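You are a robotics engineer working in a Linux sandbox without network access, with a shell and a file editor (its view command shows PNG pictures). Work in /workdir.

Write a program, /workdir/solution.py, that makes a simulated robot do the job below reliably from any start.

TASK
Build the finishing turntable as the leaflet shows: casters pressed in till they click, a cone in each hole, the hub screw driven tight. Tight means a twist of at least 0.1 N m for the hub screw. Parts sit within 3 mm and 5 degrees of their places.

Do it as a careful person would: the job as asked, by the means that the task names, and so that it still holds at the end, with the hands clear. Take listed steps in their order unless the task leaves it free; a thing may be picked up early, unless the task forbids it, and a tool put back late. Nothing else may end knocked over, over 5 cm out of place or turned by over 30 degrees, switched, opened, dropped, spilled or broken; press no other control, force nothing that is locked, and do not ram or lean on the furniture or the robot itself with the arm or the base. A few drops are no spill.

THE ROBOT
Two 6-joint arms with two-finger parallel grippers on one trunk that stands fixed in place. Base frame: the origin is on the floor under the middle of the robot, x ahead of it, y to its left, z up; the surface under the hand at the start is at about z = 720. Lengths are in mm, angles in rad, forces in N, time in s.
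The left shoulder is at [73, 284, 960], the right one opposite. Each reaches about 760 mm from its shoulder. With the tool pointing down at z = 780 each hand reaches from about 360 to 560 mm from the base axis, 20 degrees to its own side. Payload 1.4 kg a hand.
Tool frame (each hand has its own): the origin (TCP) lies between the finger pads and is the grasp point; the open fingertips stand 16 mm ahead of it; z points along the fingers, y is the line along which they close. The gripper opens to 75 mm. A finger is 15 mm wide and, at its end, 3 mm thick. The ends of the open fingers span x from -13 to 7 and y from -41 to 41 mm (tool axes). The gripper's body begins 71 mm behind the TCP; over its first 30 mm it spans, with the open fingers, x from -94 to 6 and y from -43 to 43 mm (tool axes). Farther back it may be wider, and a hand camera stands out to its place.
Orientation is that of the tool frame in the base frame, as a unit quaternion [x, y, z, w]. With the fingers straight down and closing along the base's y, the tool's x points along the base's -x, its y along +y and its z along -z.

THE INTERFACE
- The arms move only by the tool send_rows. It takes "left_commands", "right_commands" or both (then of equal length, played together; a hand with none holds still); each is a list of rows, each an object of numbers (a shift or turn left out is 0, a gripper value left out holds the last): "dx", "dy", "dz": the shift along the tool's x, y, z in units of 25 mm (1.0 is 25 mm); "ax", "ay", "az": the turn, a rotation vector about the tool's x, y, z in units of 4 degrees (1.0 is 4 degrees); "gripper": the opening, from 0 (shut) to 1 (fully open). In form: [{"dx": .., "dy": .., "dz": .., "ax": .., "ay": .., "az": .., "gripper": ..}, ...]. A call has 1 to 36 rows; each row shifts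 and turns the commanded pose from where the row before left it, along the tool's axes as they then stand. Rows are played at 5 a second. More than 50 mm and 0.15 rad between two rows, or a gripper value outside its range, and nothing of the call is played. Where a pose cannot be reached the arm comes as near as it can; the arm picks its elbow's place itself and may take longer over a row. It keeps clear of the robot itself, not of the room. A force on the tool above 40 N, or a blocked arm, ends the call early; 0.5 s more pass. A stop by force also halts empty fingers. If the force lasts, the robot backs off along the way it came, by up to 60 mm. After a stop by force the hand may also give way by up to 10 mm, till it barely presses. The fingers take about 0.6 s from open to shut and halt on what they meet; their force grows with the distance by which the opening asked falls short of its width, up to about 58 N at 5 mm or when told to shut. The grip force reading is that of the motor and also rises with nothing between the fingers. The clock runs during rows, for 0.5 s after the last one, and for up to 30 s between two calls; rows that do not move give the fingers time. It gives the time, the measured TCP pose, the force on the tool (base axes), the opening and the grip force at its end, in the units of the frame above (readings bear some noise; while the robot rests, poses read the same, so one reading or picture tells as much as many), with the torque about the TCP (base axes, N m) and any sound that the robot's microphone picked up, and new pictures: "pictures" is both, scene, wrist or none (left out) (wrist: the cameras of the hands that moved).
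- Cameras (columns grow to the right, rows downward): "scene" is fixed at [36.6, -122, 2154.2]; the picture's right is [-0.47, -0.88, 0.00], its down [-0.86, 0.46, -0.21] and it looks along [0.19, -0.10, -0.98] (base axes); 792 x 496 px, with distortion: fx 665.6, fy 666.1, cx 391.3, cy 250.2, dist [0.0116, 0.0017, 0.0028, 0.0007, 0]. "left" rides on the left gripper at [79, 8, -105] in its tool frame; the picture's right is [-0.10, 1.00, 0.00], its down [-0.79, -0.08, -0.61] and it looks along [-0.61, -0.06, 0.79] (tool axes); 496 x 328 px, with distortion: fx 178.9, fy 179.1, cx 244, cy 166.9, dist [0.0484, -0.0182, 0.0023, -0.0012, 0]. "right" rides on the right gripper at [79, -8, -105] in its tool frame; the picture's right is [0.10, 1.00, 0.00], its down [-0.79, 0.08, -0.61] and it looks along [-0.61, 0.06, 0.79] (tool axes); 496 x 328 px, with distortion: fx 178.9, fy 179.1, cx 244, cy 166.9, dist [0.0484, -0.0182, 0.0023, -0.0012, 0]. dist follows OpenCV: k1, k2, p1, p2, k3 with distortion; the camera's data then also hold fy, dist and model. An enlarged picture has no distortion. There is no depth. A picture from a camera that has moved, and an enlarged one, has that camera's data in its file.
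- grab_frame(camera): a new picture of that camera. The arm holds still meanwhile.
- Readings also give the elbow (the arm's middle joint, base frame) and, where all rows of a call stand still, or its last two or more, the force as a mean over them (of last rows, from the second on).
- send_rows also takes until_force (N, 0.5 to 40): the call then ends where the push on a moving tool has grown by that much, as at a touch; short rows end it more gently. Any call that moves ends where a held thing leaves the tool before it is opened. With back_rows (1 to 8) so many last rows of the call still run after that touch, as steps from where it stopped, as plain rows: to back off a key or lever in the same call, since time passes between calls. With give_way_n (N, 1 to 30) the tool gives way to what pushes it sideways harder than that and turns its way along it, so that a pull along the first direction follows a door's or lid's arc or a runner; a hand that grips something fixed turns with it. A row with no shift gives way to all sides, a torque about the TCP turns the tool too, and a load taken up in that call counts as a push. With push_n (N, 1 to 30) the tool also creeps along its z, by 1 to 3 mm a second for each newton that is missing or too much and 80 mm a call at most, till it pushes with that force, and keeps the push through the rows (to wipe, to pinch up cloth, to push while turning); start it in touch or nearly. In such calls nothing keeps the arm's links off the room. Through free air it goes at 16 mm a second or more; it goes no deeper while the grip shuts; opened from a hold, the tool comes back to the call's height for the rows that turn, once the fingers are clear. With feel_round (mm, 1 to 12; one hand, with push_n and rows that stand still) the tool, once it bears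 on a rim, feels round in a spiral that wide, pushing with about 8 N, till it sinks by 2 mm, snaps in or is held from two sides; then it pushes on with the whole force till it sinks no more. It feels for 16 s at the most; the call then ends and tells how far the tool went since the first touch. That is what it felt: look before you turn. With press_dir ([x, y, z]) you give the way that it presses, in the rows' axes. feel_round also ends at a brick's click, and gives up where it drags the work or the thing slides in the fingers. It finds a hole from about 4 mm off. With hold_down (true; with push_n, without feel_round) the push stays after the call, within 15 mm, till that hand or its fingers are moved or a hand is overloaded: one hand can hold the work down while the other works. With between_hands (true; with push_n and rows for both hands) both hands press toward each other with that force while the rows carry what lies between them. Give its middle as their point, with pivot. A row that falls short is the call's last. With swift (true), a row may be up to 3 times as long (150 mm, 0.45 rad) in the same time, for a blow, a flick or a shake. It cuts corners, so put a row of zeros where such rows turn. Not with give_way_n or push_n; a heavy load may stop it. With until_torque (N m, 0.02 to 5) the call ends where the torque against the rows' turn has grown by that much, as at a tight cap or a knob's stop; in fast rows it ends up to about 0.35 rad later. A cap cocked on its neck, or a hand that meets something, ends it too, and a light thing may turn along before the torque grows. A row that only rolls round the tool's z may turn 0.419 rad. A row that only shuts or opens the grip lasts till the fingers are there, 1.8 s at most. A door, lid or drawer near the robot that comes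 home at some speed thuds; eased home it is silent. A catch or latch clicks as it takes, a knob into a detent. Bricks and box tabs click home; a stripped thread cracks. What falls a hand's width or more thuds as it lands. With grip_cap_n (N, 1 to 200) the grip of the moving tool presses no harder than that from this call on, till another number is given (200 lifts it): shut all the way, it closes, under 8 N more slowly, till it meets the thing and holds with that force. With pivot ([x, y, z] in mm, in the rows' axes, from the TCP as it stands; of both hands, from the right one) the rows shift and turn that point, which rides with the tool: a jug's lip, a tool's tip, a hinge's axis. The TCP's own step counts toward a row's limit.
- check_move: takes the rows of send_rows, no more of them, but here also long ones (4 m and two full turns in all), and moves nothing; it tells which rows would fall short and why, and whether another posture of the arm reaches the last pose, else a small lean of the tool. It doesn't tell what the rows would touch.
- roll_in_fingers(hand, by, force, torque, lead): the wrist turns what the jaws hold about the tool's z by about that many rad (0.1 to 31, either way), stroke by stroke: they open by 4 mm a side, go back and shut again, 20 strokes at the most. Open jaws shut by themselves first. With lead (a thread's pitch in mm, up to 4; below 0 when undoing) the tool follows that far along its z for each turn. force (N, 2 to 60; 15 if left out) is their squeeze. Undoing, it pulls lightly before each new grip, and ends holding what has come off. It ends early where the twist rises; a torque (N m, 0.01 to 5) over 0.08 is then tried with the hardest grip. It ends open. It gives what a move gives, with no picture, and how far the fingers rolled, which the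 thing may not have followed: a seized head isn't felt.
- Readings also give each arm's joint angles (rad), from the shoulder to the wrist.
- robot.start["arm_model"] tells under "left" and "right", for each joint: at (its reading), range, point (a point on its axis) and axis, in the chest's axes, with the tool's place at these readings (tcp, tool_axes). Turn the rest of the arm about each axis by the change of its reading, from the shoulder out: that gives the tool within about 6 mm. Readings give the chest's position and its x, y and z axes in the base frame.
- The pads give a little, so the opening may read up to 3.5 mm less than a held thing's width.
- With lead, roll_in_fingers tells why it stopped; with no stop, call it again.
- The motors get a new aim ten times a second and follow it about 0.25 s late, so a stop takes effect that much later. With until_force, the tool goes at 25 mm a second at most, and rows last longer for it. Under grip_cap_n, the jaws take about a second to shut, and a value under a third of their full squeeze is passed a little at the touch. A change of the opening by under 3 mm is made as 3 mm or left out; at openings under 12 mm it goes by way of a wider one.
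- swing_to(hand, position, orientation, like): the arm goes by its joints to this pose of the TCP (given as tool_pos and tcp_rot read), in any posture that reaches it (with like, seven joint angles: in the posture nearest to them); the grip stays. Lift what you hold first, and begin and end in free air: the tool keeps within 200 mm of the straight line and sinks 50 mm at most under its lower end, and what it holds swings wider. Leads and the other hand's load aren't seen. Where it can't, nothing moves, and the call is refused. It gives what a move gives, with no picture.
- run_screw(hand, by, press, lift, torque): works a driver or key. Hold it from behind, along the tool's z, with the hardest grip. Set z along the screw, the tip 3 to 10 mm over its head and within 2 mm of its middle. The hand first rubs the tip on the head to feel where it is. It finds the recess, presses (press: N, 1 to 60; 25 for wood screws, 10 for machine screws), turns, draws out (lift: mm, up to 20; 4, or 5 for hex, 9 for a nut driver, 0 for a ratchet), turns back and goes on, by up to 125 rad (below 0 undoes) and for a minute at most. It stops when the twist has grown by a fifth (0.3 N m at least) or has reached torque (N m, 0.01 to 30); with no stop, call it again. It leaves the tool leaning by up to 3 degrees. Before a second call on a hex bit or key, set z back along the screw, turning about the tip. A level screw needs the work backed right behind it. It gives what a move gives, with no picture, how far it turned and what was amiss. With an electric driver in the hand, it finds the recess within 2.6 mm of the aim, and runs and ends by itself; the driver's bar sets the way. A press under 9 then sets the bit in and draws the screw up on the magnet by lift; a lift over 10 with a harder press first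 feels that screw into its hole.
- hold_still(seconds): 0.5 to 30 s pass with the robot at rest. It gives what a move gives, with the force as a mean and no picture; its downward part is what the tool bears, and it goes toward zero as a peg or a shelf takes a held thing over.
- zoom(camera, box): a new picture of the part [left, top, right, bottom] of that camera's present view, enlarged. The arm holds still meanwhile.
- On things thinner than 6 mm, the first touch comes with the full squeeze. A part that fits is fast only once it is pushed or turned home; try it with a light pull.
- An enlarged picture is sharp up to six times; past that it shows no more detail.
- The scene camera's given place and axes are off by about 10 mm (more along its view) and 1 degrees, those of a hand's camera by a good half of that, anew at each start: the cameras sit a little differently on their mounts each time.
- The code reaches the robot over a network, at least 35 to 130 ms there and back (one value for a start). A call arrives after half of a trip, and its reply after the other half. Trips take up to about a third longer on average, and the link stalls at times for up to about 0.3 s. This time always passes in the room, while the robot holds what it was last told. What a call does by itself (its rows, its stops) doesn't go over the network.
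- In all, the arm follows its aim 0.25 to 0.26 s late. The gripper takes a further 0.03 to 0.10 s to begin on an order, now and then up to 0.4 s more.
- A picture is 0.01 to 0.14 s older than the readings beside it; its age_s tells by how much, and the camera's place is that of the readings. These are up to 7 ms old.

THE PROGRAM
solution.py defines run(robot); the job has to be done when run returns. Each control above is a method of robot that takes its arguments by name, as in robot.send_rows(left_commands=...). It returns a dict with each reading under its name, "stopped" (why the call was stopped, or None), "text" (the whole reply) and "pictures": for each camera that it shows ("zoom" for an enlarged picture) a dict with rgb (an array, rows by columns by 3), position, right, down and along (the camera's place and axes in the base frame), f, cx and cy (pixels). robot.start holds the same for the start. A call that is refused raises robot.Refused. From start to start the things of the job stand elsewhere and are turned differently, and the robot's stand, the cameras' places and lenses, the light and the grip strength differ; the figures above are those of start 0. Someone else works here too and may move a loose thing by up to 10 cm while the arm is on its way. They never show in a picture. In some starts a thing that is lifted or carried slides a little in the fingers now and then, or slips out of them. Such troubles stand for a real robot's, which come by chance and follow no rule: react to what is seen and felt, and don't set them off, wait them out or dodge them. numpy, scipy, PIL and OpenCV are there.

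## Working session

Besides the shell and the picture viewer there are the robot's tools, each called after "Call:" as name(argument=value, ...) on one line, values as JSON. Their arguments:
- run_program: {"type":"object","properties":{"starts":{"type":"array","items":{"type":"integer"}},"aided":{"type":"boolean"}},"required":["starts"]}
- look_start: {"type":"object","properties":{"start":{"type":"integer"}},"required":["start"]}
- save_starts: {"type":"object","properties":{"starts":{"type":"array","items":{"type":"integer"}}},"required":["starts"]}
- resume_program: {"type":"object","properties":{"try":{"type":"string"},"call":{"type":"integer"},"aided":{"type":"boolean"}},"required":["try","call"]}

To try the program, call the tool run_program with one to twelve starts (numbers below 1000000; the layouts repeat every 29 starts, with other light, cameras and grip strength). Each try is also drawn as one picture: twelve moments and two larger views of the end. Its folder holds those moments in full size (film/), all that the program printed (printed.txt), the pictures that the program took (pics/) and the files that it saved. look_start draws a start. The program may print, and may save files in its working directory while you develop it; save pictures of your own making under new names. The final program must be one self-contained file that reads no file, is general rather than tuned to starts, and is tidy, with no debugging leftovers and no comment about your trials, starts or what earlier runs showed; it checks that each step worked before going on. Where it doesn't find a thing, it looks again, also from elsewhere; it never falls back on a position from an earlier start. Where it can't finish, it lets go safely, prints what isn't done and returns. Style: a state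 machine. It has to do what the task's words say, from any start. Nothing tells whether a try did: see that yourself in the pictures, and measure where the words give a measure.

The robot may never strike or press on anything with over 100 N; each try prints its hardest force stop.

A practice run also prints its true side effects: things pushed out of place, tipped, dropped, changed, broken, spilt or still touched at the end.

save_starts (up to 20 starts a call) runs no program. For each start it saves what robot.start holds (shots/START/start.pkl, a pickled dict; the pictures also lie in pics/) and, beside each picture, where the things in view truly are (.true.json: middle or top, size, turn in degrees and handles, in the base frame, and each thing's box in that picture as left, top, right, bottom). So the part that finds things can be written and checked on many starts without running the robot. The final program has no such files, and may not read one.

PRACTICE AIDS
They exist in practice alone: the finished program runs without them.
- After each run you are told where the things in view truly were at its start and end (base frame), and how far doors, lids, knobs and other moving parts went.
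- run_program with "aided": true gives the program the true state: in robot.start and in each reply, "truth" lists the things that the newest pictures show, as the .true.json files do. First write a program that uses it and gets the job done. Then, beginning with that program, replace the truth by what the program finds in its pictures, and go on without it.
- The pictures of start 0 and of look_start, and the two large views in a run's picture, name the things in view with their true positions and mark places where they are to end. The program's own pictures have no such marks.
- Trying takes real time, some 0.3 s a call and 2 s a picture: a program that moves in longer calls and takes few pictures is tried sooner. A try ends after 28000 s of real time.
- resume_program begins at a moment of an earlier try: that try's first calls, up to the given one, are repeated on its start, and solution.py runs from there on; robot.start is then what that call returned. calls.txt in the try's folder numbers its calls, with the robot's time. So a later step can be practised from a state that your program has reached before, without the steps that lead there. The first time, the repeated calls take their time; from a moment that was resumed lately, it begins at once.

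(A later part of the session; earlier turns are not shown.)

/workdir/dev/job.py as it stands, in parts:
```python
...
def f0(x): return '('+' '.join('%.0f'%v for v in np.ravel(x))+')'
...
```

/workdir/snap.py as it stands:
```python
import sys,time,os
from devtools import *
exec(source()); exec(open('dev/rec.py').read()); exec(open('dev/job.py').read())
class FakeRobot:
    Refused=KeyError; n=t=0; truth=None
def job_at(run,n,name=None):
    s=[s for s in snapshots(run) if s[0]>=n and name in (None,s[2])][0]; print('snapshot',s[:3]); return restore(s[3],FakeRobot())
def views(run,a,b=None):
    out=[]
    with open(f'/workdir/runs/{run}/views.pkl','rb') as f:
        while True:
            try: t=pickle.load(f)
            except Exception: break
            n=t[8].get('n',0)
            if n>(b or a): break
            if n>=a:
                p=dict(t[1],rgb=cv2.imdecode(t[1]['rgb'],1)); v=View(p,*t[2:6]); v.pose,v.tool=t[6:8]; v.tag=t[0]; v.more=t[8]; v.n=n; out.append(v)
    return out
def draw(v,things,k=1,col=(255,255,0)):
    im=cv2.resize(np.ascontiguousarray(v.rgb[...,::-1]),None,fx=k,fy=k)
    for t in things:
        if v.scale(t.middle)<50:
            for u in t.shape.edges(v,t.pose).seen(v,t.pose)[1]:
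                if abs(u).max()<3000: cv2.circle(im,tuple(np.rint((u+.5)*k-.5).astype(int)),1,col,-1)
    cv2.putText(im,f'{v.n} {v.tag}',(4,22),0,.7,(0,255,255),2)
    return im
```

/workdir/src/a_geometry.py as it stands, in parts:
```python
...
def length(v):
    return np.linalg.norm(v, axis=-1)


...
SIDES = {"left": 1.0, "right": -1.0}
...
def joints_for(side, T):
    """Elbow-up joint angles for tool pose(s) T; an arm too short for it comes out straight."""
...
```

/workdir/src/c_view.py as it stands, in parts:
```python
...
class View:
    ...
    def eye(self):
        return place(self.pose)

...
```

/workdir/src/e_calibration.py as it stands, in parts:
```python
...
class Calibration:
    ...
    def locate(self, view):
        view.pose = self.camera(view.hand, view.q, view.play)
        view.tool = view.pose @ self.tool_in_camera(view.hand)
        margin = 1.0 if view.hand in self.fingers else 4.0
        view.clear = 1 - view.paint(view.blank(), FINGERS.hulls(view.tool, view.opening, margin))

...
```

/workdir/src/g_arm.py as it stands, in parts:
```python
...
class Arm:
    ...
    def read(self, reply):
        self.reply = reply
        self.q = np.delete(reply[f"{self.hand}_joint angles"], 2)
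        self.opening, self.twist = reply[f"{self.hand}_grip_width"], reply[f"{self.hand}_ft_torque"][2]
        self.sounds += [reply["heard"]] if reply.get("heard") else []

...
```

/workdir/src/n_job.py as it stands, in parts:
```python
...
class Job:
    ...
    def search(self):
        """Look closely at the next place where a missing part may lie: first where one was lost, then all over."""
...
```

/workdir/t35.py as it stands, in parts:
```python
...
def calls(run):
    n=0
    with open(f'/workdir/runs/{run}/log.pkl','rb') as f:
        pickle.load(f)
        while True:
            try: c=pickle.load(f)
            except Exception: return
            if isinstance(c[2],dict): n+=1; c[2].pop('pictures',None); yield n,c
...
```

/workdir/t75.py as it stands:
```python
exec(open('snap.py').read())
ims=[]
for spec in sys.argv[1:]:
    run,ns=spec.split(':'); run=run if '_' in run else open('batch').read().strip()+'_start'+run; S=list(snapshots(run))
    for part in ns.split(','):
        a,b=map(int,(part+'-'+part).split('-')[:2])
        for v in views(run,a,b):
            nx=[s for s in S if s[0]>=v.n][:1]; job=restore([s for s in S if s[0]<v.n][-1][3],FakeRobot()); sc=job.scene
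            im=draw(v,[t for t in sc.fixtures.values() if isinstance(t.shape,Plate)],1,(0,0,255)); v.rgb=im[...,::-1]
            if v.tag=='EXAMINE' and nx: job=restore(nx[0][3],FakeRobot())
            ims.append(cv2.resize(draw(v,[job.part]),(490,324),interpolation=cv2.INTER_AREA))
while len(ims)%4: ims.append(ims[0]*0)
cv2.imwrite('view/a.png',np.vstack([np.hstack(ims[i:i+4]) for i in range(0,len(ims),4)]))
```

View /workdir/view/a.png

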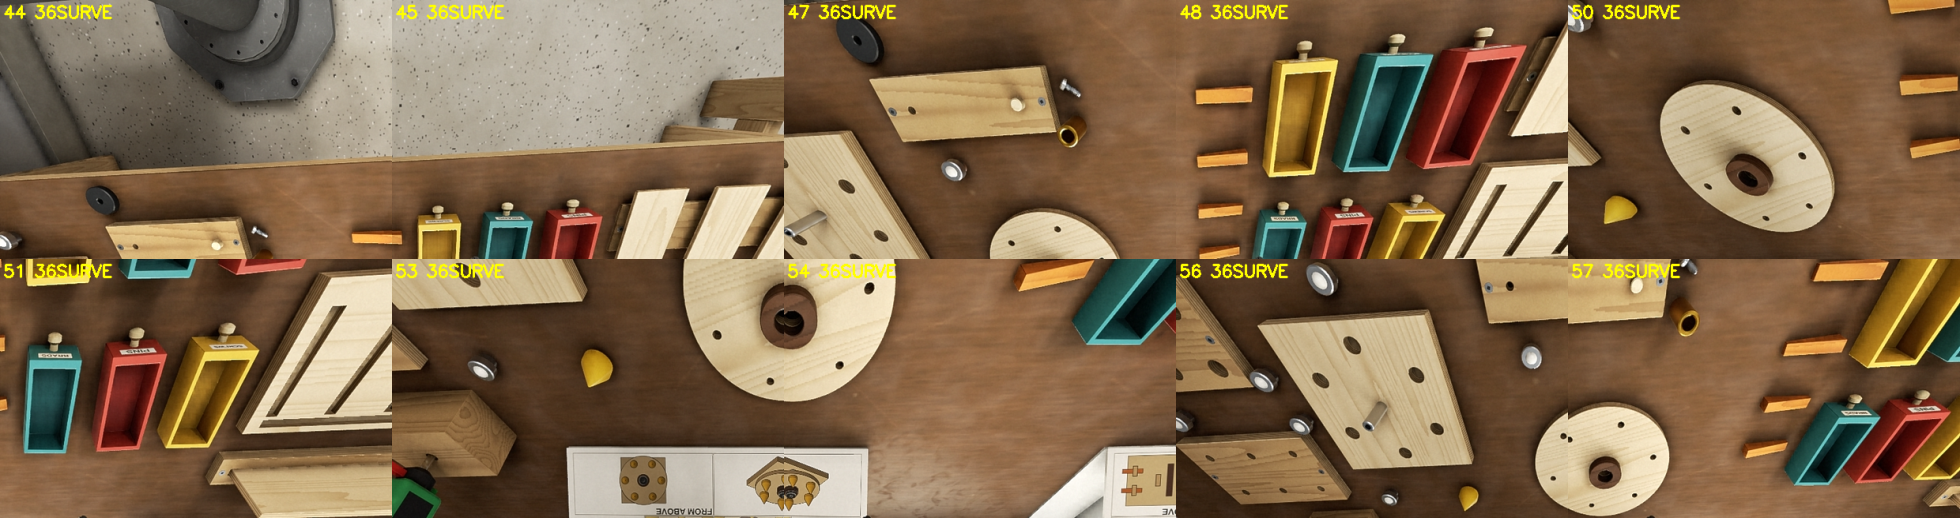

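```bash
cd /workdir; python - <<'E'
exec(open('snap.py').read())
run='035_start36'
job=job_at(run,706,'PLAN'); cal=job.cell.calibration
ims=[]
for v in views(run,13,60):
    if v.n in (13,16,19,47,50,53,56,59):
        cal.locate(v); ims.append(draw(v,job.scene.fixtures.values())); print(v.n,f0(v.eye),v.centre,v.focal,v.size)
cv2.imwrite('view/a.png',np.vstack([np.hstack(ims[:4]),np.hstack(ims[4:])]))
E
```

```text
snapshot (706, 1046.3, 'PLAN')
13 (378 148 1079) [491.  378.4] 410.0 [496 324]
16 (279 98 1091) [491.  378.4] 410.0 [496 324]
19 (218 165 1117) [491.  378.4] 410.0 [496 324]
47 (317 312 1116) [491.  378.4] 410.0 [496 324]
50 (376 389 1095) [491.  378.4] 410.0 [496 324]
53 (414 135 1076) [491.  378.4] 410.0 [496 324]
56 (281 98 1109) [491.  378.4] 410.0 [496 324]
59 (225 163 1126) [491.  378.4] 410.0 [496 324]
```

View /workdir/view/a.png

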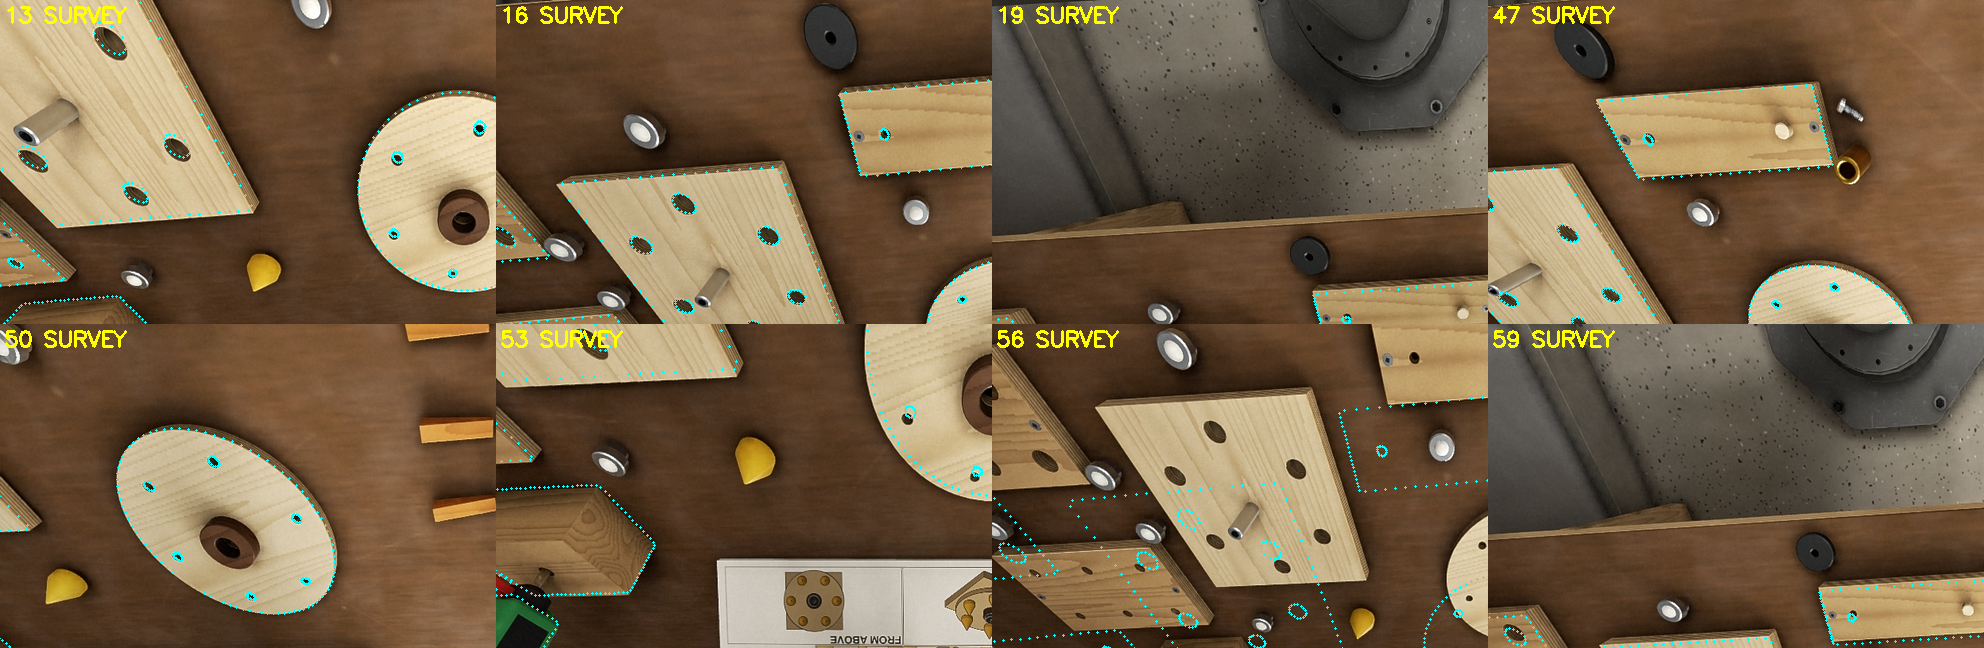

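```bash
cd /workdir; cat > t84.py <<'E'
exec(open('snap.py').read())
from t35 import calls
import re
np.set_printoptions(precision=3,suppress=True,linewidth=200)
def M(p,q): T=np.eye(4); T[:3,:3]=Rotation.from_quat(q).as_matrix(); T[:3,3]=p; return T
A=[]
for run in sys.argv[1:]:
    cmd={}; last={}
    for n,c in calls(run):
        r=c[2]
        if 'left_tool_pos' not in r: continue
        if c[0]=='swing_to': cmd[c[1]['hand']]=M(c[1]['position'],c[1]['orientation'])
        for h in ('left','right'):
            meas=M(r[h+'_tool_pos'],r[h+'_tcp_rot']); q=np.delete(r[h+'_joint angles'],2)
            rows=c[1].get(h+'_commands')
            if rows and h in cmd:
                T=cmd[h]; stop=r.get('stopped'); k=int(re.search(r'row (\d+)',stop).group(1)) if stop else len(rows)
                for row in rows[:k]:
                    S=np.eye(4); S[:3,:3]=Rotation.from_rotvec(np.radians(4)*np.array([row.get(a,0) for a in('ax','ay','az')])).as_matrix(); S[:3,3]=[25*row.get(a,0) for a in('dx','dy','dz')]; T=T@S
                g=T[:3,3]-meas[:3,3]; qc=joints_for(SIDES[h],T)
                if stop: 'blocked' in stop and print(run,n,k,len(rows),'gap %.0f'%length(g),'dq',qc-q,'moved',q-last[h],'q2 %.2f'%q[2],'t %.1f'%(r['time_s']-t0)); cmd[h]=meas
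                else:
                    cmd[h]=T
                    if g[2]>0: A.append((length(g),*(qc-q),*(q-last[h])[1:3],q[2],len(rows)))
            last[h]=q
        t0=r['time_s']
A=np.array(A); print(len(A))
for k in (0,2,3,4):
    print('by',k); print(A[np.argsort(-abs(A[:,k]))[:6]])
E
python t84.py $(ls runs | grep "^03[35]_") 031_start22
```

```text
033_start18 840 1 1 gap 62 dq [-0.004 -0.06  -0.021 -0.082 -0.004 -0.005] moved [ 0.     0.002  0.    -0.001  0.001  0.   ] q2 1.57 t 1.2
035_start36 795 6 6 gap 54 dq [ 0.007 -0.062 -0.037 -0.004  0.001 -0.   ] moved [ 0.004 -0.017 -0.056  0.096 -0.002  0.   ] q2 0.94 t 2.3
035_start36 865 6 6 gap 50 dq [ 0.009 -0.068 -0.018 -0.015  0.006  0.   ] moved [ 0.002 -0.005 -0.086  0.113 -0.003  0.001] q2 0.83 t 2.3
035_start36 908 6 6 gap 51 dq [ 0.008 -0.057 -0.039  0.008 -0.02   0.011] moved [ 0.021 -0.002 -0.002  0.024 -0.005  0.024] q2 0.85 t 2.2
035_start36 938 7 7 gap 60 dq [ 0.008 -0.064 -0.022 -0.034  0.018  0.011] moved [ 0.004 -0.05  -0.006  0.091 -0.001  0.003] q2 0.96 t 2.5
035_start36 944 6 6 gap 60 dq [ 0.002 -0.061 -0.036 -0.017  0.004  0.   ] moved [-0.002 -0.044 -0.01   0.085 -0.002  0.   ] q2 0.95 t 2.2
035_start36 950 6 6 gap 57 dq [ 0.    -0.062 -0.03  -0.019  0.002  0.   ] moved [ 0.    -0.033 -0.034  0.096  0.     0.   ] q2 0.92 t 2.3
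035_start36 956 6 6 gap 57 dq [ 0.002 -0.066 -0.029 -0.017  0.004  0.   ] moved [-0.002 -0.018 -0.056  0.105 -0.002  0.   ] q2 0.86 t 2.2
035_start40 1149 7 7 gap 66 dq [ 0.    -0.071 -0.018 -0.085 -0.001  0.002] moved [0.    0.    0.001 0.026 0.    0.   ] q2 1.13 t 2.5
035_start51 718 3 3 gap 59 dq [-0.006 -0.051 -0.013 -0.105 -0.005  0.004] moved [0.002 0.002 0.002 0.021 0.    0.002] q2 0.95 t 1.7
035_start51 830 7 7 gap 68 dq [-0.001 -0.071 -0.018 -0.09   0.002 -0.001] moved [ 0.001 -0.016  0.002  0.028 -0.001  0.   ] q2 0.98 t 2.5
035_start51 863 7 7 gap 67 dq [-0.    -0.068 -0.017 -0.089 -0.    -0.001] moved [ 0.001 -0.007  0.     0.024  0.     0.002] q2 1.00 t 2.5
031_start22 1003 13 13 gap 66 dq [ 0.008 -0.06  -0.041 -0.072 -0.011 -0.02 ] moved [ 0.352 -0.031 -0.052  0.073 -0.314 -0.223] q2 1.35 t 3.9
031_start22 1225 8 8 gap 66 dq [-0.    -0.061 -0.042 -0.066 -0.002  0.007] moved [ 0.    -0.003 -0.075  0.107 -0.002  0.   ] q2 1.37 t 2.8
7606
by 0
[[61.725 -0.002 -0.063 -0.04  -0.04  -0.012 -0.005 -0.056 -0.223  1.353 15.   ]
 [60.687 -0.002 -0.059 -0.045 -0.032 -0.003 -0.004 -0.057 -0.215  1.326 15.   ]
 [60.683 -0.004 -0.063 -0.04  -0.036  0.007  0.003 -0.056 -0.221  1.304 15.   ]
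 [60.14  -0.004 -0.064 -0.021 -0.066  0.005 -0.002 -0.014 -0.003  1.283  7.   ]
 [59.275 -0.003 -0.061 -0.02  -0.068  0.005 -0.002 -0.017 -0.004  1.244  8.   ]
 [59.271 -0.008 -0.055 -0.046 -0.036 -0.005 -0.007 -0.063 -0.214  1.292 15.   ]]
by 2
[[42.087 -0.013 -0.121 -0.02   0.119 -0.016 -0.015 -0.004  0.     2.164  6.   ]
 [36.3   -0.012 -0.115 -0.043  0.135 -0.003  0.012 -0.002  0.     2.334  6.   ]
 [55.117  0.003 -0.08  -0.01  -0.042 -0.014  0.007 -0.003 -0.004  1.115  7.   ]
 [55.351  0.003 -0.072 -0.013 -0.052  0.021  0.007 -0.005 -0.007  1.265  7.   ]
 [46.553 -0.006 -0.071 -0.008 -0.039  0.002 -0.005 -0.01   0.     1.274  7.   ]
 [43.172  0.004 -0.071  0.012 -0.043  0.03   0.01   0.    -0.002  1.276  5.   ]]
by 3
[[19.931  0.082  0.056 -0.07   0.071  0.14   0.176 -0.096 -0.73   0.85  36.   ]
 [ 8.636 -0.009  0.028 -0.06   0.018 -0.019 -0.014 -0.006  0.004  0.826  5.   ]
 [16.949  0.017 -0.06   0.057 -0.014 -0.015 -0.021 -0.131 -0.071  1.208 36.   ]
 [ 9.797  0.009  0.026 -0.056  0.049  0.03   0.032 -0.263 -0.237  1.428 36.   ]
 [ 9.473  0.007  0.024 -0.056  0.048  0.025  0.018 -0.261 -0.244  1.428 36.   ]
 [ 9.608  0.007  0.024 -0.056  0.046  0.028  0.025 -0.254 -0.249  1.428 36.   ]]
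by 4
[[36.3   -0.012 -0.115 -0.043  0.135 -0.003  0.012 -0.002  0.     2.334  6.   ]
 [42.087 -0.013 -0.121 -0.02   0.119 -0.016 -0.015 -0.004  0.     2.164  6.   ]
 [12.718  0.004  0.018  0.019 -0.111  0.002 -0.011  0.015  0.186  1.827 12.   ]
 [12.286  0.005  0.018  0.016 -0.106  0.019 -0.005  0.019  0.176  1.677 12.   ]
 [14.017  0.006  0.005  0.017 -0.103  0.02   0.004  0.02   0.189  1.641 12.   ]
 [13.944  0.002  0.012  0.013 -0.102  0.003 -0.014  0.005  0.203  1.604 12.   ]]
```

```bash
cd /workdir; tail -32 runs/035_start36/out.txt | cut -c1-200 | head -24; cat src/j_pilot.py
```

```text
    peck depth 8.6 #1422
    steer 3 (2.0 1.8 5.7) -> (-1.1 -0.6 -2.6) tilt 2.8 J3 1.38
    screw foot (465.7 -135.7 784.3) #1427
    started True 7.5 #1428
#1431 2060s cpu286 CHECK screw 1
    plate platter 0.72 sight 0.88 (-0.2 0.7 -1.5 0.1) #1433
    plate platter 0.83 sight 0.90 (-0.1 1.2 -0.6 -0.0) #1436
    seat True 0.4 mm 0.6 deg 0.65  (469 -138 793) 
#1437 2072s cpu286 CHOOSE  0
#1437 2072s cpu286 FETCH_DRIVER  0
    steer 5 (0.9 -0.8 -2.7) -> (0.3 -2.9 1.2)  J3 1.26
    grip 42.0
#1448 2092s cpu287 SEAT_BIT  0
    plate platter 0.79 sight 1.00 (0.3 -1.1 1.3 0.6) #1455
    pin 0.59
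    pin 0.70
    bit 0.62 vs guess (6.7 0.3 -0.2) miss (7.6 3.4 25.7) tilt 1.1
    steer 3 (-2.2 -1.1 -4.1) -> (-0.3 0.1 -2.9) tilt 0.4 J3 1.95
    pin 0.71
SEAT_BIT: the left arm was stopped: row 32 (row 32: the arm would meet the other arm; short by 4.0 mm and 0.017 rad)
#1466 2135s cpu288 RECOVER  0
STOPPED age 56
END t 2135 calls 1466 cpu 288 mem 344
END wall 56 min
# ---------------------------------------------------------------- finding ways for an arm

class Pilot(Arm):
    """An arm that keeps clear of what the scene holds, and passes above any small part, known or not."""

    LOWEST_WAY, LINK_RADII = 835, np.repeat([45, 38], [6, 2])

    def __init__(self, robot, hand, calibration, scene):
        super().__init__(robot, hand, calibration)
        self.scene, self.shunned, self.baffled = scene, [], 0
        self.parked = joints_for(self.side, hand_pose([300, 370 * self.side, 1060], 0, 20))

    def links(self, q):
        """Points along the forearm, and in the motor that stands out from the wrist."""
        points, axes, tool = joint_frames(self.side, q)
        forearm = points[..., 3:4, :] + (points[..., 2:3, :] - points[..., 3:4, :]) * np.linspace(0, 1, 6)[:, None]
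        wrist = points[..., 4, :] + place(self.tool(q)) - place(tool)
        return np.concatenate([forearm, wrist[..., None, :] + self.side * axes[..., 4:5, :] * [[45], [76]]], -2)

    def note_place(self, q):
        """Enter this arm in the scene at these joint angles, for the other one to keep clear of."""
        hand = np.array([[-12, 0, -15, 50], [-44, 0, -80, 85], [-44, 0, -170, 50], [80, 0, -115, 35]], float)
        spheres = [np.c_[carry(self.tool(q), hand[:, :3]), hand[:, 3]], np.c_[self.links(q), self.LINK_RADII + 5]]
        if self.held:
            spheres.append(np.c_[carry(self.tool(q) @ self.held.pose, self.held.shape.spheres[:, :3]), self.held.shape.spheres[:, 3]])
        self.scene.arms[self.hand] = Thing(Balls(np.concatenate(spheres)), np.eye(4))

    def gaps(self, q, opening, skip=(), held=None):
        """How far each piece of the hand, a held thing and the links is from anything else, at joint angles (n x 6)."""
        spheres, skip = FINGERS.spheres(opening), [*skip, self.scene.arms.get(self.hand)]
        spheres[:, 3] += 0.04 * (FINGERS.TIP - spheres[:, 2])
        if held:
            spheres = np.r_[spheres, np.c_[carry(held.pose, held.shape.spheres[:, :3]), held.shape.spheres[:, 3]]]
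        hand = self.scene.distance(carry(self.tool(q), spheres[:, :3]), skip) - spheres[:, 3]
        return np.c_[hand, self.scene.distance(self.links(q), skip) - self.LINK_RADII]

    def clearance(self, q, opening, held=None):
        return self.gaps(q, opening, held=held).min(-1)

    def reaches(self, T, room=0.06):
        """Joint angles for poses, and which of them are truly within reach."""
        q = self.joints(T)
        return q, (joint_room(q) > room) & (length(place(self.tool(q)) - place(T)) < 1.0)

    def between(self, a, b):
        step = step_between(forward(self.side, a), forward(self.side, b))
        span = max(length(step[3:]) / 42, length(step[:3]) / 0.125, abs(b - a).max() / 0.125)
        return a + eased(span)[:, None] * (b - a)

    def awkwardness(self, q):
        """The cost of joint angles near their ends, with a nearly straight elbow or a twisted wrist, or like some
        at which things went wrong."""
        return (12 * np.maximum(0.3 - joint_room(q), 0) + 50 * np.maximum(0.95 - q[:, 2], 0) ** 2 + 0.3 * q[:, 5] ** 2
                + 2 * (q[:, 4] - np.pi / 2) ** 2 + self.dislike(q))

    def dislike(self, q):
        """The cost of joint angles near shunned ones, and of closing the fingers along the same line at the same spot."""
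        cost, T = 0.0, self.tool(q) if self.shunned else None
        for other in self.shunned:
            S = self.tool(other)
            alike = (length(place(T) - place(S)) < 25) & (abs(T[:, :3, 1] @ S[:3, 1]) > 0.9)
            cost += 8 * np.exp(-(length(q - other) / 0.35) ** 2) + 6 * alike
        return cost

    def escapes(self, q, height, pace=40.0):
        """Paths from joint angles to a pose that much higher: straight up, drawn in or out, or a little way up
        and then by the joints."""
        T = self.tool(q)
        inward = unit((shoulder(self.side) - place(T)) * [1, 1, 0])
        for drift in (0 * inward, 0.3 * inward, [0.3, 0, 0], 0.7 * inward, [0.7, 0, -0.2], inward - [0, 0, 0.3]):
            path, fine = self.reaches(straight(T, shift(*height * (drift + np.array([0, 0, 1]))) @ T, pace), 0.0)
            if fine.all():
                yield path
        path, fine = self.reaches(straight(T, raised(T, min(height, 30)), 20), 0.0)
        first = np.r_[[q], path[np.cumprod(fine) > 0]]
        ends = [first[-1] - 0.9 * np.eye(6)[self.LIFT]] + [np.r_[q[0] + aside, self.parked[1:5], q[5]] for aside in (0, 0.4, -0.4)]
        for end in ends:
            way = np.linspace(first[-1], end, 25)
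            gained = place(self.tool(way))[:, 2] - T[2, 3]
            yield np.r_[first, self.between(first[-1], way[np.minimum(gained, height).argmax()])]

    def route(self, goal, opening):
        """The lowest way to the goal's joint angles that keeps clear, and by how much it does."""
        ends = np.array([self.q, goal])
        tight, spots = self.clearance(ends, opening, self.held), place(self.tool(ends))

        def spare(path):
            dense = np.concatenate([path, (path[1:] + path[:-1]) / 2])
            gone = length(place(self.tool(dense))[:, None] - spots)
            needed = np.minimum((np.minimum(tight, 30) - 3 + 0.2 * np.maximum(gone - 25, 0)).min(1), 25)
            return (self.clearance(dense, opening, self.held) - needed).min()

        def first_clear(paths):
            best = None
            for path in paths:
                trial = path, spare(path)
                best = trial if best is None or trial[1] > best[1] else best
                if best[1] >= 0:
                    break
            return best

        def by_level(level):
            up, down = (first_clear(self.escapes(q, level - z))[0] if level > z + 10 else np.array([q])
                        for q, z in zip(ends, spots[:, 2]))
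            return np.concatenate([up[len(up) < 2:], self.between(up[-1], down[-1]), down[-2::-1], [goal]])

        nearby = length((spots[1] - spots[0])[:2]) < 25 and abs(goal - self.q).max() < 0.5
        return first_clear(by_level(level) for level in [0] * int(nearby) + [*range(self.LOWEST_WAY, 1200, 45)])

    def travel(self, goal, opening=None, daring=1):
        """Go round all obstacles to the goal's joint angles."""
        path, spare = self.route(goal, max(self.opening, opening or 0))
        if spare < -15 * daring:
            self.shunned.append(goal)
            self.baffled += 1
            raise NoWay(f"the {self.hand} arm has no clear way")
        self.baffled = 0
        self.follow(path, opening)
        if path[:, 2].min() < 1.0:
            self.reorder(self.order)

    def park(self):
        if abs(self.q - self.parked).max() > 0.1:
            self.travel(self.parked, daring=1 + self.baffled / 2)

    def viewpoints(self, target, distance, slant=25.0, unlike=(), apart=40.0, margin=25.0, skip=()):
        """Joint angles, the best first, to see a point from about that far and at that slant from the
        vertical, if possible from another direction than the views that it should be unlike."""
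        bearing = np.degrees(np.arctan2(*(target - shoulder(self.side))[1::-1]))
        yaw, pitch, stretch = grid(bearing + np.arange(-100, 101, 20), np.arange(-25, 66, 10), [1, 1.3, 1.7, 2.3]).T
        T = hand_pose(np.zeros(3), yaw, pitch)
        camera = place(inverse(self.calibration.tool_in_camera(self.hand)))
        sight = T[:, :3, :3] @ [-0.26, 0, 0.966]
        T = placed(T, target - sight * distance * stretch[:, None] - T[:, :3, :3] @ camera)
        q, fine = self.reaches(T)
        cost = (abs(np.degrees(np.arccos(np.minimum(-sight[:, 2], 1))) - slant) / 15 + 2.5 * np.log(stretch)
                + 0.4 * abs(q - self.q).max(1) + 2 * np.maximum(0.9 - q[:, 2], 0))
        for view in unlike:
            cost += np.maximum(apart - np.degrees(np.arccos(np.clip(sight @ unit(target - view.eye), -1, 1))), 0) / 7
        refused = []
        for k in (k for k in np.argsort(cost) if fine[k]):
            line = target - sight[k] * np.arange(35, distance * stretch[k] - 20, 12)[:, None]
            if all(length(q[k] - other) > 0.4 for other in refused) \
                    and self.scene.distance(line, [*skip, self.scene.arms.get(self.hand)]).min() > 8 \
                    and self.clearance(q[k:k + 1], self.opening, held=self.held)[0] > margin:
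                yield q[k]
                refused.append(q[k])

    def look(self, target, radius):
        """An enlarged picture in which what the hand holds is masked."""
        view = super().look(target, radius)
        return view.without(self.held.shape.hulls(view.tool @ self.held.pose)) if self.held else view
```

```bash
cd /workdir; for s in 35:780:830 40:885:960 42:700:760; do IFS=: read r a b <<<$s; echo "== $r"; awk -v A=$a -v B=$b '/^#/{n=substr($1,2)+0} n>=A && n<=B' runs/035_start$r/out.txt | cut -c1-170 | grep -v "CHOOSE\| PLAN\|RECOVER screw" | head -50; done
```

```text
== 35
#782 1434s cpu174 EXAMINE screw 1
    found 0s screw(426 202 725)t81 a0.91 
    plan 0s left cost 11.3 seat(440 -155 784) t0 slant 36/45 open 24.8
#786 1443s cpu175 TAKE screw 1
    reloc (-1.0 0.6 -0.0)
    reloc (1.1 0.9 -0.1)
    steer 5 (0.9 -0.1 -6.3) -> (1.2 0.5 -5.0)  J3 1.12
TAKE: the fingers don't get round the screw
#802 1471s cpu175 EXAMINE screw 1
    found 1s 
    plan 0s None
    plan 1s right cost 76.7 seat(440 -155 784) t0 slant 37/49 open 35.400000000000006
#807 1485s cpu180 TAKE screw 1
TAKE: the right arm was stopped: row 13 (row 13: the arm would meet the robot's body; short by 14.0 mm and 0.0 rad)
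#814 1499s cpu180 EXAMINE screw 1
    found 0s screw(425 202 724)t81 a1.07 
    plan 1s left cost 28.2 seat(440 -155 784) t0 slant 26/55 open 24.8
#819 1514s cpu182 TAKE screw 1
    reloc (-0.6 1.3 0.4)
    reloc (0.5 -0.8 0.4)
    steer 1 (-1.4 0.0 -6.3) -> (0.4 0.2 0.1)  J3 1.33
    grip 9.3
#828 1534s cpu182 CARRY screw 1
    held 0.52 (-2.2 -0.3 14.1) lean -54.6 0.1 h 15.8 w 9.3
    plan 0s left cost 14.1 seat(440 -155 784) t0 slant 26/55 open 9.3
    plate platter 0.75 sight 0.94 (-0.1 0.7 -0.4 0.4) #832
== 40
#892 1403s cpu251 EXAMINE screw 1
    found 0s 
    plan 0s left cost 5.7 seat(505 101 783) t0 slant 40/30 open 24.8
#897 1414s cpu252 TAKE screw 1
    reloc (0.0 0.0 0.0)
    reloc (0.0 0.0 0.0)
    steer 1 (0.6 -0.9 -4.0) -> (0.1 -0.7 -0.2)  J3 1.93
TAKE: the fingers shut to 0.0 mm on the screw
#909 1434s cpu253 EXAMINE screw 1
    found 0s screw(315 12 724)t81 a0.99 
    plan 1s left cost 23.9 seat(505 101 783) t0 slant 36/45 open 24.8
#913 1445s cpu255 TAKE screw 1
TAKE: the left arm was stopped: row 33 (row 33: the arm would meet the robot's body; short by 7.0 mm and 0.0 rad)
#921 1464s cpu256 EXAMINE screw 1
    found 0s 
    plan 0s None
    plan 1s left cost 87.8 seat(505 101 783) t0 slant 37/49 open 35.400000000000006
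#925 1476s cpu260 TAKE screw 1
    reloc None
TAKE: the screw isn't under the hand
#934 1498s cpu260 EXAMINE screw 1
    found 0s 
#938 1508s cpu261 EXAMINE screw 1
    found 0s 
#943 1520s cpu261 EXAMINE screw 1
    found 0s 
    plan 0s left cost 14.9 seat(505 101 783) t0 slant 41/30 open 17.8
#948 1531s cpu263 TAKE screw 1
    reloc (0.0 0.0 0.0)
    reloc (0.0 0.0 0.0)
    steer 3 (-0.4 0.6 -4.3) -> (-0.4 -0.3 0.1)  J3 1.92
TAKE: the fingers shut to 0.0 mm on the screw
== 42
#707 1266s cpu179 EXAMINE screw 1
    found 0s 
    plan 1s left cost 76.9 TABLE(379 251 723) t81 slant 24/1 open 17.8
#711 1280s cpu181 TAKE screw 1
    reloc (0.0 0.0 0.0)
    reloc (0.0 0.0 0.0)
    steer 5 (-0.3 0.9 -4.4) -> (-0.4 0.5 -2.3)  J3 1.84
TAKE: the left arm was stopped: stopped in row 1 (left hand): the force on the tool passed its limit at 40 N (the readings are from after the stop); the commanded pose is
#729 1310s cpu182 EXAMINE screw 1
    found 0s screw(336 353 724)t81 a0.57 
    plan 1s left cost 22.7 seat(472 89 783) t0 slant 31/50 open 24.8
#733 1319s cpu183 TAKE screw 1
    reloc (-0.1 -0.3 0.2)
    reloc (0.7 -0.1 0.2)
    steer 5 (2.3 1.0 -11.8) -> (2.4 1.2 -11.6)  J3 1.35
TAKE: the fingers don't get round the screw
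#748 1341s cpu184 EXAMINE screw 1
    found 0s 
    plan 1s right cost 77.0 TABLE(349 101 723) t81 slant 24/1 open 17.8
#752 1353s cpu186 TAKE screw 1
    reloc (0.0 0.0 0.0)
    reloc None
TAKE: the screw isn't under the hand
```

```bash
cd /workdir; python t75.py 40:893-904 40:910-912 42:708-718 42:730-738 35:787-793 >/dev/null; for r in 40 42; do head -5 runs/035_start$r/out.txt | grep found | tr ';' '\n' | grep "screw\|washer\|sleeve"; done; cat src/i_parts.py
```

```text
 washer(242 384 734)t41 a1.44 
 sleeve(238 185 744)t0 a0.91 
 screw(316 13 725)t81 a1.00 
    found 79s washer(341 141 723)t0 a1.18 
 sleeve(443 241 743)t0 a0.93 
 screw(338 353 724)t70 a0.72 
# ---------------------------------------------------------------- finding the small parts

class Evidence:
    """What one view says for and against a part at each pixel (in per cent), given the fixtures."""

    ODD = DARK + 1

    def __init__(self, view, scene):
        self.view = view
        plates = [thing for thing in scene.fixtures.values() if isinstance(thing.shape, Plate)]
        maps = view.colours([thing.hulls()[:1] for thing in plates])
        patches = cv2.connectedComponents(np.uint8(maps[..., [YELLOW, PALE]].max(2) > 0.5))[1]
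        share = np.bincount(patches.ravel(), maps[..., YELLOW].ravel()) / np.maximum(np.bincount(patches.ravel()), 1)
        beside = np.maximum(cv2.blur(maps[..., YELLOW], (int(view.focal / 15),) * 2), share[patches] * (patches > 0)) > 0.12
        maps[..., YELLOW] = np.maximum(maps[..., YELLOW], maps[..., PALE] * beside)
        self.floor = np.full(view.rgb.shape[:2], TABLE, np.int16)
        for z in np.r_[np.arange(TABLE + 3, 800, 3), np.arange(800, min(view.eye[2] - 20, scene.ground.max()), 10)]:
            self.floor[FINE.seen_from(view, scene.ground, z) >= z] = z
        plain = np.maximum(maps[..., BARE], maps[..., WOOD] * (1 - maps[..., STEEL]) * (1 - maps[..., YELLOW]))
        self.votes = np.dstack([200 * maps[..., :self.ODD] - 100, 30 - 40 * plain]).astype(np.int8)
        self.free = view.clear.copy()
        self.free[:2], self.free[-2:], self.free[:, :2], self.free[:, -2:] = 0, 0, 0, 0
        for thing in scene.fixtures.values():
            self.explain(thing.hulls()[1:] if thing in plates else thing.hulls(), 2.0)
        for thing in scene.fitted:
            self.explain(thing.hulls())
        self.explain_greys(scene)

    def explain_greys(self, scene):
        """Grey that is too broad for a part, or lies deep in a crowded patch, is the leaflet, the wall or the floor."""
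        points = self.view.at_height(np.dstack(np.indices(self.free.shape)[::-1]), TABLE)
        scale, grey = self.view.scale(points), self.votes[..., [STEEL, BLACK]].max(2) > -20
        core = cv2.distanceTransform(np.uint8(grey), cv2.DIST_L2, 5) > 24 * scale
        broad = cv2.distanceTransform(np.uint8(~core), cv2.DIST_L2, 5) < 25 * scale
        self.free[grey & (broad | (scene.crowding[COARSE.index(points)] > 12))] = 0

    def explain(self, hulls, margin=1.0):
        """Pixels within these outlines no longer speak for or against another part."""
        for hull in hulls:
            scale = self.view.scale(hull.mean(0))
            if scale < 50:
                self.free[cv2.dilate(self.view.paint(self.view.blank(), [hull]), disc(margin * scale)) > 0] = 0

    def sees(self, point, slack=0.0):
        uv = self.view.project(point)
        return bool(self.view.scale(point) < 50 and (uv > -slack).all() and (uv < self.view.size + slack).all())

    def worth(self, point):
        """How well this view shows a point."""
        row, column = self.view.index(self.view.project(point))
        shown = self.sees(point, -15 * self.view.scale(point)) and self.view.clear[row, column] and self.floor[row, column] < point[2] + 5
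        return self.view.scale(point) * unit(self.view.eye - point)[2] * (1.0 if shown else 0.3)

    def weigh(self, solid, poses):
        """The area (mm2) that speaks for each of many poses less that against it, and the area that tells."""
        view = self.view
        eyes = carry(inverse(poses), view.eye[None])[:, 0]
        back = unit(eyes - solid.middle)
        facing = back @ solid.normals.T
        local = carry(inverse(view.pose) @ poses, solid.points)
        uv = local[..., :2] * (view.focal / np.maximum(local[..., 2:], 1)) + view.centre
        row, column = view.index(uv)
        height = poses[:, 2, :3] @ solid.points.T + poses[:, 2, 3:]
        weight = np.maximum(facing, 0) * solid.areas_seen(eyes) * self.free[row, column] * (height > self.floor[row, column] - 2)
        votes = self.votes[row, column, solid.colours] / 100
        if solid.metal:
            mirrored = 2 * facing * (poses[:, 2, :3] @ solid.normals.T) - (poses[:, 2, :3] * back).sum(1)[:, None]
            dim, odd = (mirrored < 0.2) & (solid.colours != DARK), self.votes[row, column, self.ODD] / 100
            votes = np.where(dim, np.maximum(odd, 0.5 * votes) / 0.4, np.maximum(votes, 2 * odd - 0.9))
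            weight = weight * np.where(dim, 0.4, 1)
        return (weight * votes).sum(-1), weight.sum(-1)

    def seeds(self, colour):
        """Points on the ground under unexplained patches of a colour."""
        patches = ((self.votes[..., colour] > -20) & (self.free > 0)).astype(np.uint8)
        count, labels, stats, _ = cv2.connectedComponentsWithStats(cv2.morphologyEx(patches, cv2.MORPH_CLOSE, disc(1)))
        for label in (label for label in range(1, count) if stats[label, cv2.CC_STAT_AREA] >= 6):
            points = self.view.at_height(np.argwhere(labels == label)[:, ::-1], self.floor[labels == label][:, None] + 12)
            area = len(points) / self.view.scale(points.mean(0)) ** 2
            if 20 < area < 3500:
                cells = np.unique(np.rint((points - points.mean(0))[:, :2] / 30), axis=0, return_inverse=True)[1].ravel()
                for cell in np.nonzero(np.bincount(cells) > len(points) * min(150 / area, 0.3))[0]:
                    yield points[cells == cell].mean(0)

    def halo(self, thing):
        """The share of a part's surroundings that has the part's colour too."""
        scale = self.view.scale(thing.middle)
        inside = self.view.paint(self.view.blank(), thing.hulls())
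        around = (cv2.dilate(inside, disc(6 * scale)) > cv2.dilate(inside, disc(2.5 * scale))) & (self.free > 0)
        return (self.votes[..., thing.shape.colour][around] > 0).sum(), around.sum()


class Guess(Thing):
    """A part's likeliest pose near a point. Its gain is the area that speaks for it, edges included,
    and its agreement that area's share of the whole."""

    RESTING, PROPPED = spread_matrix((0.3, 0.3, 15), (3, 3, 1)), spread_matrix(12, 3)

    def __init__(self, solid, seed, eye, scene, evidence):
        evidence = sorted((e for e in evidence if e.sees(seed, 10)), key=lambda e: -e.worth(seed))
        self.shape, self.scene, self.evidence, self.gain, self.agreement = solid, scene, evidence[:4], 0.0, 0.0
        level = np.ptp(scene.ground_at(seed + np.r_[ring(solid.extent / 2, 0, 12), ring(0.8 * solid.extent, 0, 20)])) < 2
        tilts = sorted({*solid.rests, *solid.odd_rests, *(() if level else range(20, 180, 28))})
        turns = np.concatenate([grid([0] if tilt % 180 == 0 else range(0, 360, 30), [tilt]) for tilt in tilts])
        holes = scene.holes()
        starts = [np.array([*hole, 0, 0]) for hole in holes[length(holes - seed[:2]) < 25]]
        starts += [self.centred(seed, eye, 0, 0, [[0, 0, solid.height]])]
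        spots = np.array([self.centred(seed, eye, *turned, solid.bulk) for turned in turns] + starts)
        gains = self.rate(scene.dropped(solid, spots))[0]
        if gains.max() > -0.03 * solid.areas.sum():
            order = [k for k in np.argsort(-gains) if (gains[spots[:, 3] == spots[k, 3]] > gains[k]).sum() < 3]
            chosen = {*order[:6], *np.nonzero(spots[:, 3] % 180 == 0)[0]}
            _, fit, self.edge_gain = max((self.polish(spots[k], level) for k in chosen), key=lambda trial: trial[0])
            self.pose = fit.pose
            self.review()

    def centred(self, seed, eye, heading, tilt, mark):
        """The spot at which a part so turned has a mark (in its own axes) on the line from the eye to the seed."""
        pose = self.scene.dropped(self.shape, np.array([[*seed[:2], heading, tilt]]))[0]
        mark, middle = carry(pose, np.r_[mark, self.shape.middle])
        return np.r_[(seed + (eye - seed) * (mark - seed)[2] / (eye - seed)[2] + middle - mark)[:2], heading, tilt]

    def rate(self, poses):
        gain, area, total = np.zeros(len(poses)), np.zeros(len(poses)), 1e-9
        for evidence in self.evidence:
            weight = min(evidence.view.scale(place(poses[0])), 3.0)
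            more, seen = evidence.weigh(self.shape, poses)
            gain, area, total = gain + weight * more, area + weight * seen, total + weight
        resting = abs(tilt_of(poses)[:, None] - self.shape.rests).min(1) < 2
        return (gain - np.where(resting, 0, 0.06) * area) / total, area / total

    def polish(self, spot, level):
        """Improve a spot by colour and then by edges; gives the gain, the fit and the edges' part of the gain."""
        moves = np.r_[np.zeros((1, 4)), np.diag([1, 1, 4, 0 if level else 3]), np.diag([-1, -1, -4, 0 if level else -3])]
        for size in (4, 4, 4, 2, 2, 2, 1, 1, 1):
            gains = self.rate(self.scene.dropped(self.shape, spot + size * moves))[0]
            spot = spot + size * moves[gains.argmax()]
        prior = self.RESTING if spot[3] in self.shape.rests + self.shape.odd_rests else self.PROPPED
        fit = fit_pose(self.shape, self.scene.dropped(self.shape, spot[None])[0], [e.view for e in self.evidence[:2]], prior,
                       (2.5, 1.5, 1.0))
        edge_gain = 5 * fit.count * (fit.support - 0.35)
        return self.rate(fit.pose[None])[0][0] + edge_gain, fit, edge_gain

    def review(self):
        (gain,), (area,) = self.rate(self.pose[None])
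        alike, around = np.sum([evidence.halo(self) for evidence in self.evidence] + [(0, 1)], 0)
        self.gain = gain + min(self.edge_gain, max(gain, 0)) - area * 1.5 * max(alike / around - 0.1, 0)
        self.agreement = self.gain / (area + 0.015 * self.shape.areas.sum())


def relocate(scene, part, view, span=9.0):
    """Fit a part anew in a view that may show it some millimetres off. Gives its pose, or None if
    neither colour nor edges bear it out; a part that is mostly hidden keeps its pose."""
    evidence, solid = Evidence(view, scene), part.shape
    across = np.linspace(-span, span, 15)
    offsets = grid(across, across, [0]) @ view.pose[:3, :3].T
    poses = shift(*offsets.T) @ part.pose
    gain, area = evidence.weigh(solid, poses)
    whole = solid.areas.sum() / 4
    merit = gain / whole + edge_score(solid.edges(view, part.pose), poses, view, 1.0) - 0.1 * (length(offsets) / span) ** 2
    fit = fit_pose(solid, poses[merit.argmax()], [view], spread_matrix((1, 1, 8), (3, 3, 1.5)), (1.8, 1.2, 0.8, 0.6), part.pose)
    if np.median(area) < 0.25 * whole:
        return fit.pose if fit.support * fit.in_sight > 0.45 else part.pose
    (gain,), (area,) = evidence.weigh(solid, fit.pose[None])
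    borne_out = fit.support > 0.42 or gain > -0.2 * area and fit.support > 0.55 * min(area / whole, 0.6)
    return fit.pose if borne_out or area < 0.3 * whole else None


def find_parts(scene, evidence, wanted, near, radius, least):
    """The parts that best explain the views with at least that agreement, at most so many of each kind as wanted."""
    guesses, found, crowding = [], [], scene.crowding
    for colour in {solid.colour for solid in wanted}:
        seeds = []
        for seed, eye in ((seed, e.view.eye) for e in evidence for seed in e.seeds(colour)):
            if length((seed - near)[:2]) < radius and crowding[COARSE.index(seed)] < 20 \
                    and all(length((seed - other)[:2]) > 9 for other, its_eye in seeds if len(evidence) > 2 or (eye == its_eye).all()):
                seeds.append((seed, eye))
                guesses += [Guess(solid, seed, eye, scene, evidence) for solid in wanted if solid.colour == colour]
    guesses = [guess for guess in guesses if guess.agreement > least and crowding[COARSE.index(guess.middle)] < 9]
    while True:
        guesses = [guess for guess in guesses
                   if guess.agreement > least and wanted[guess.shape] > sum(part.shape is guess.shape for part in found)]
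        if not guesses:
            return found
        best = max(guesses, key=lambda guess: guess.gain * guess.agreement)
        found.append(best)
        for one in best.evidence:
            one.explain(best.hulls())
        guesses = [guess for guess in guesses if best.distance(guess.middle[None])[0] > 3]
        for guess in guesses:
            if length(guess.middle - best.middle) < 80:
                guess.review()
```

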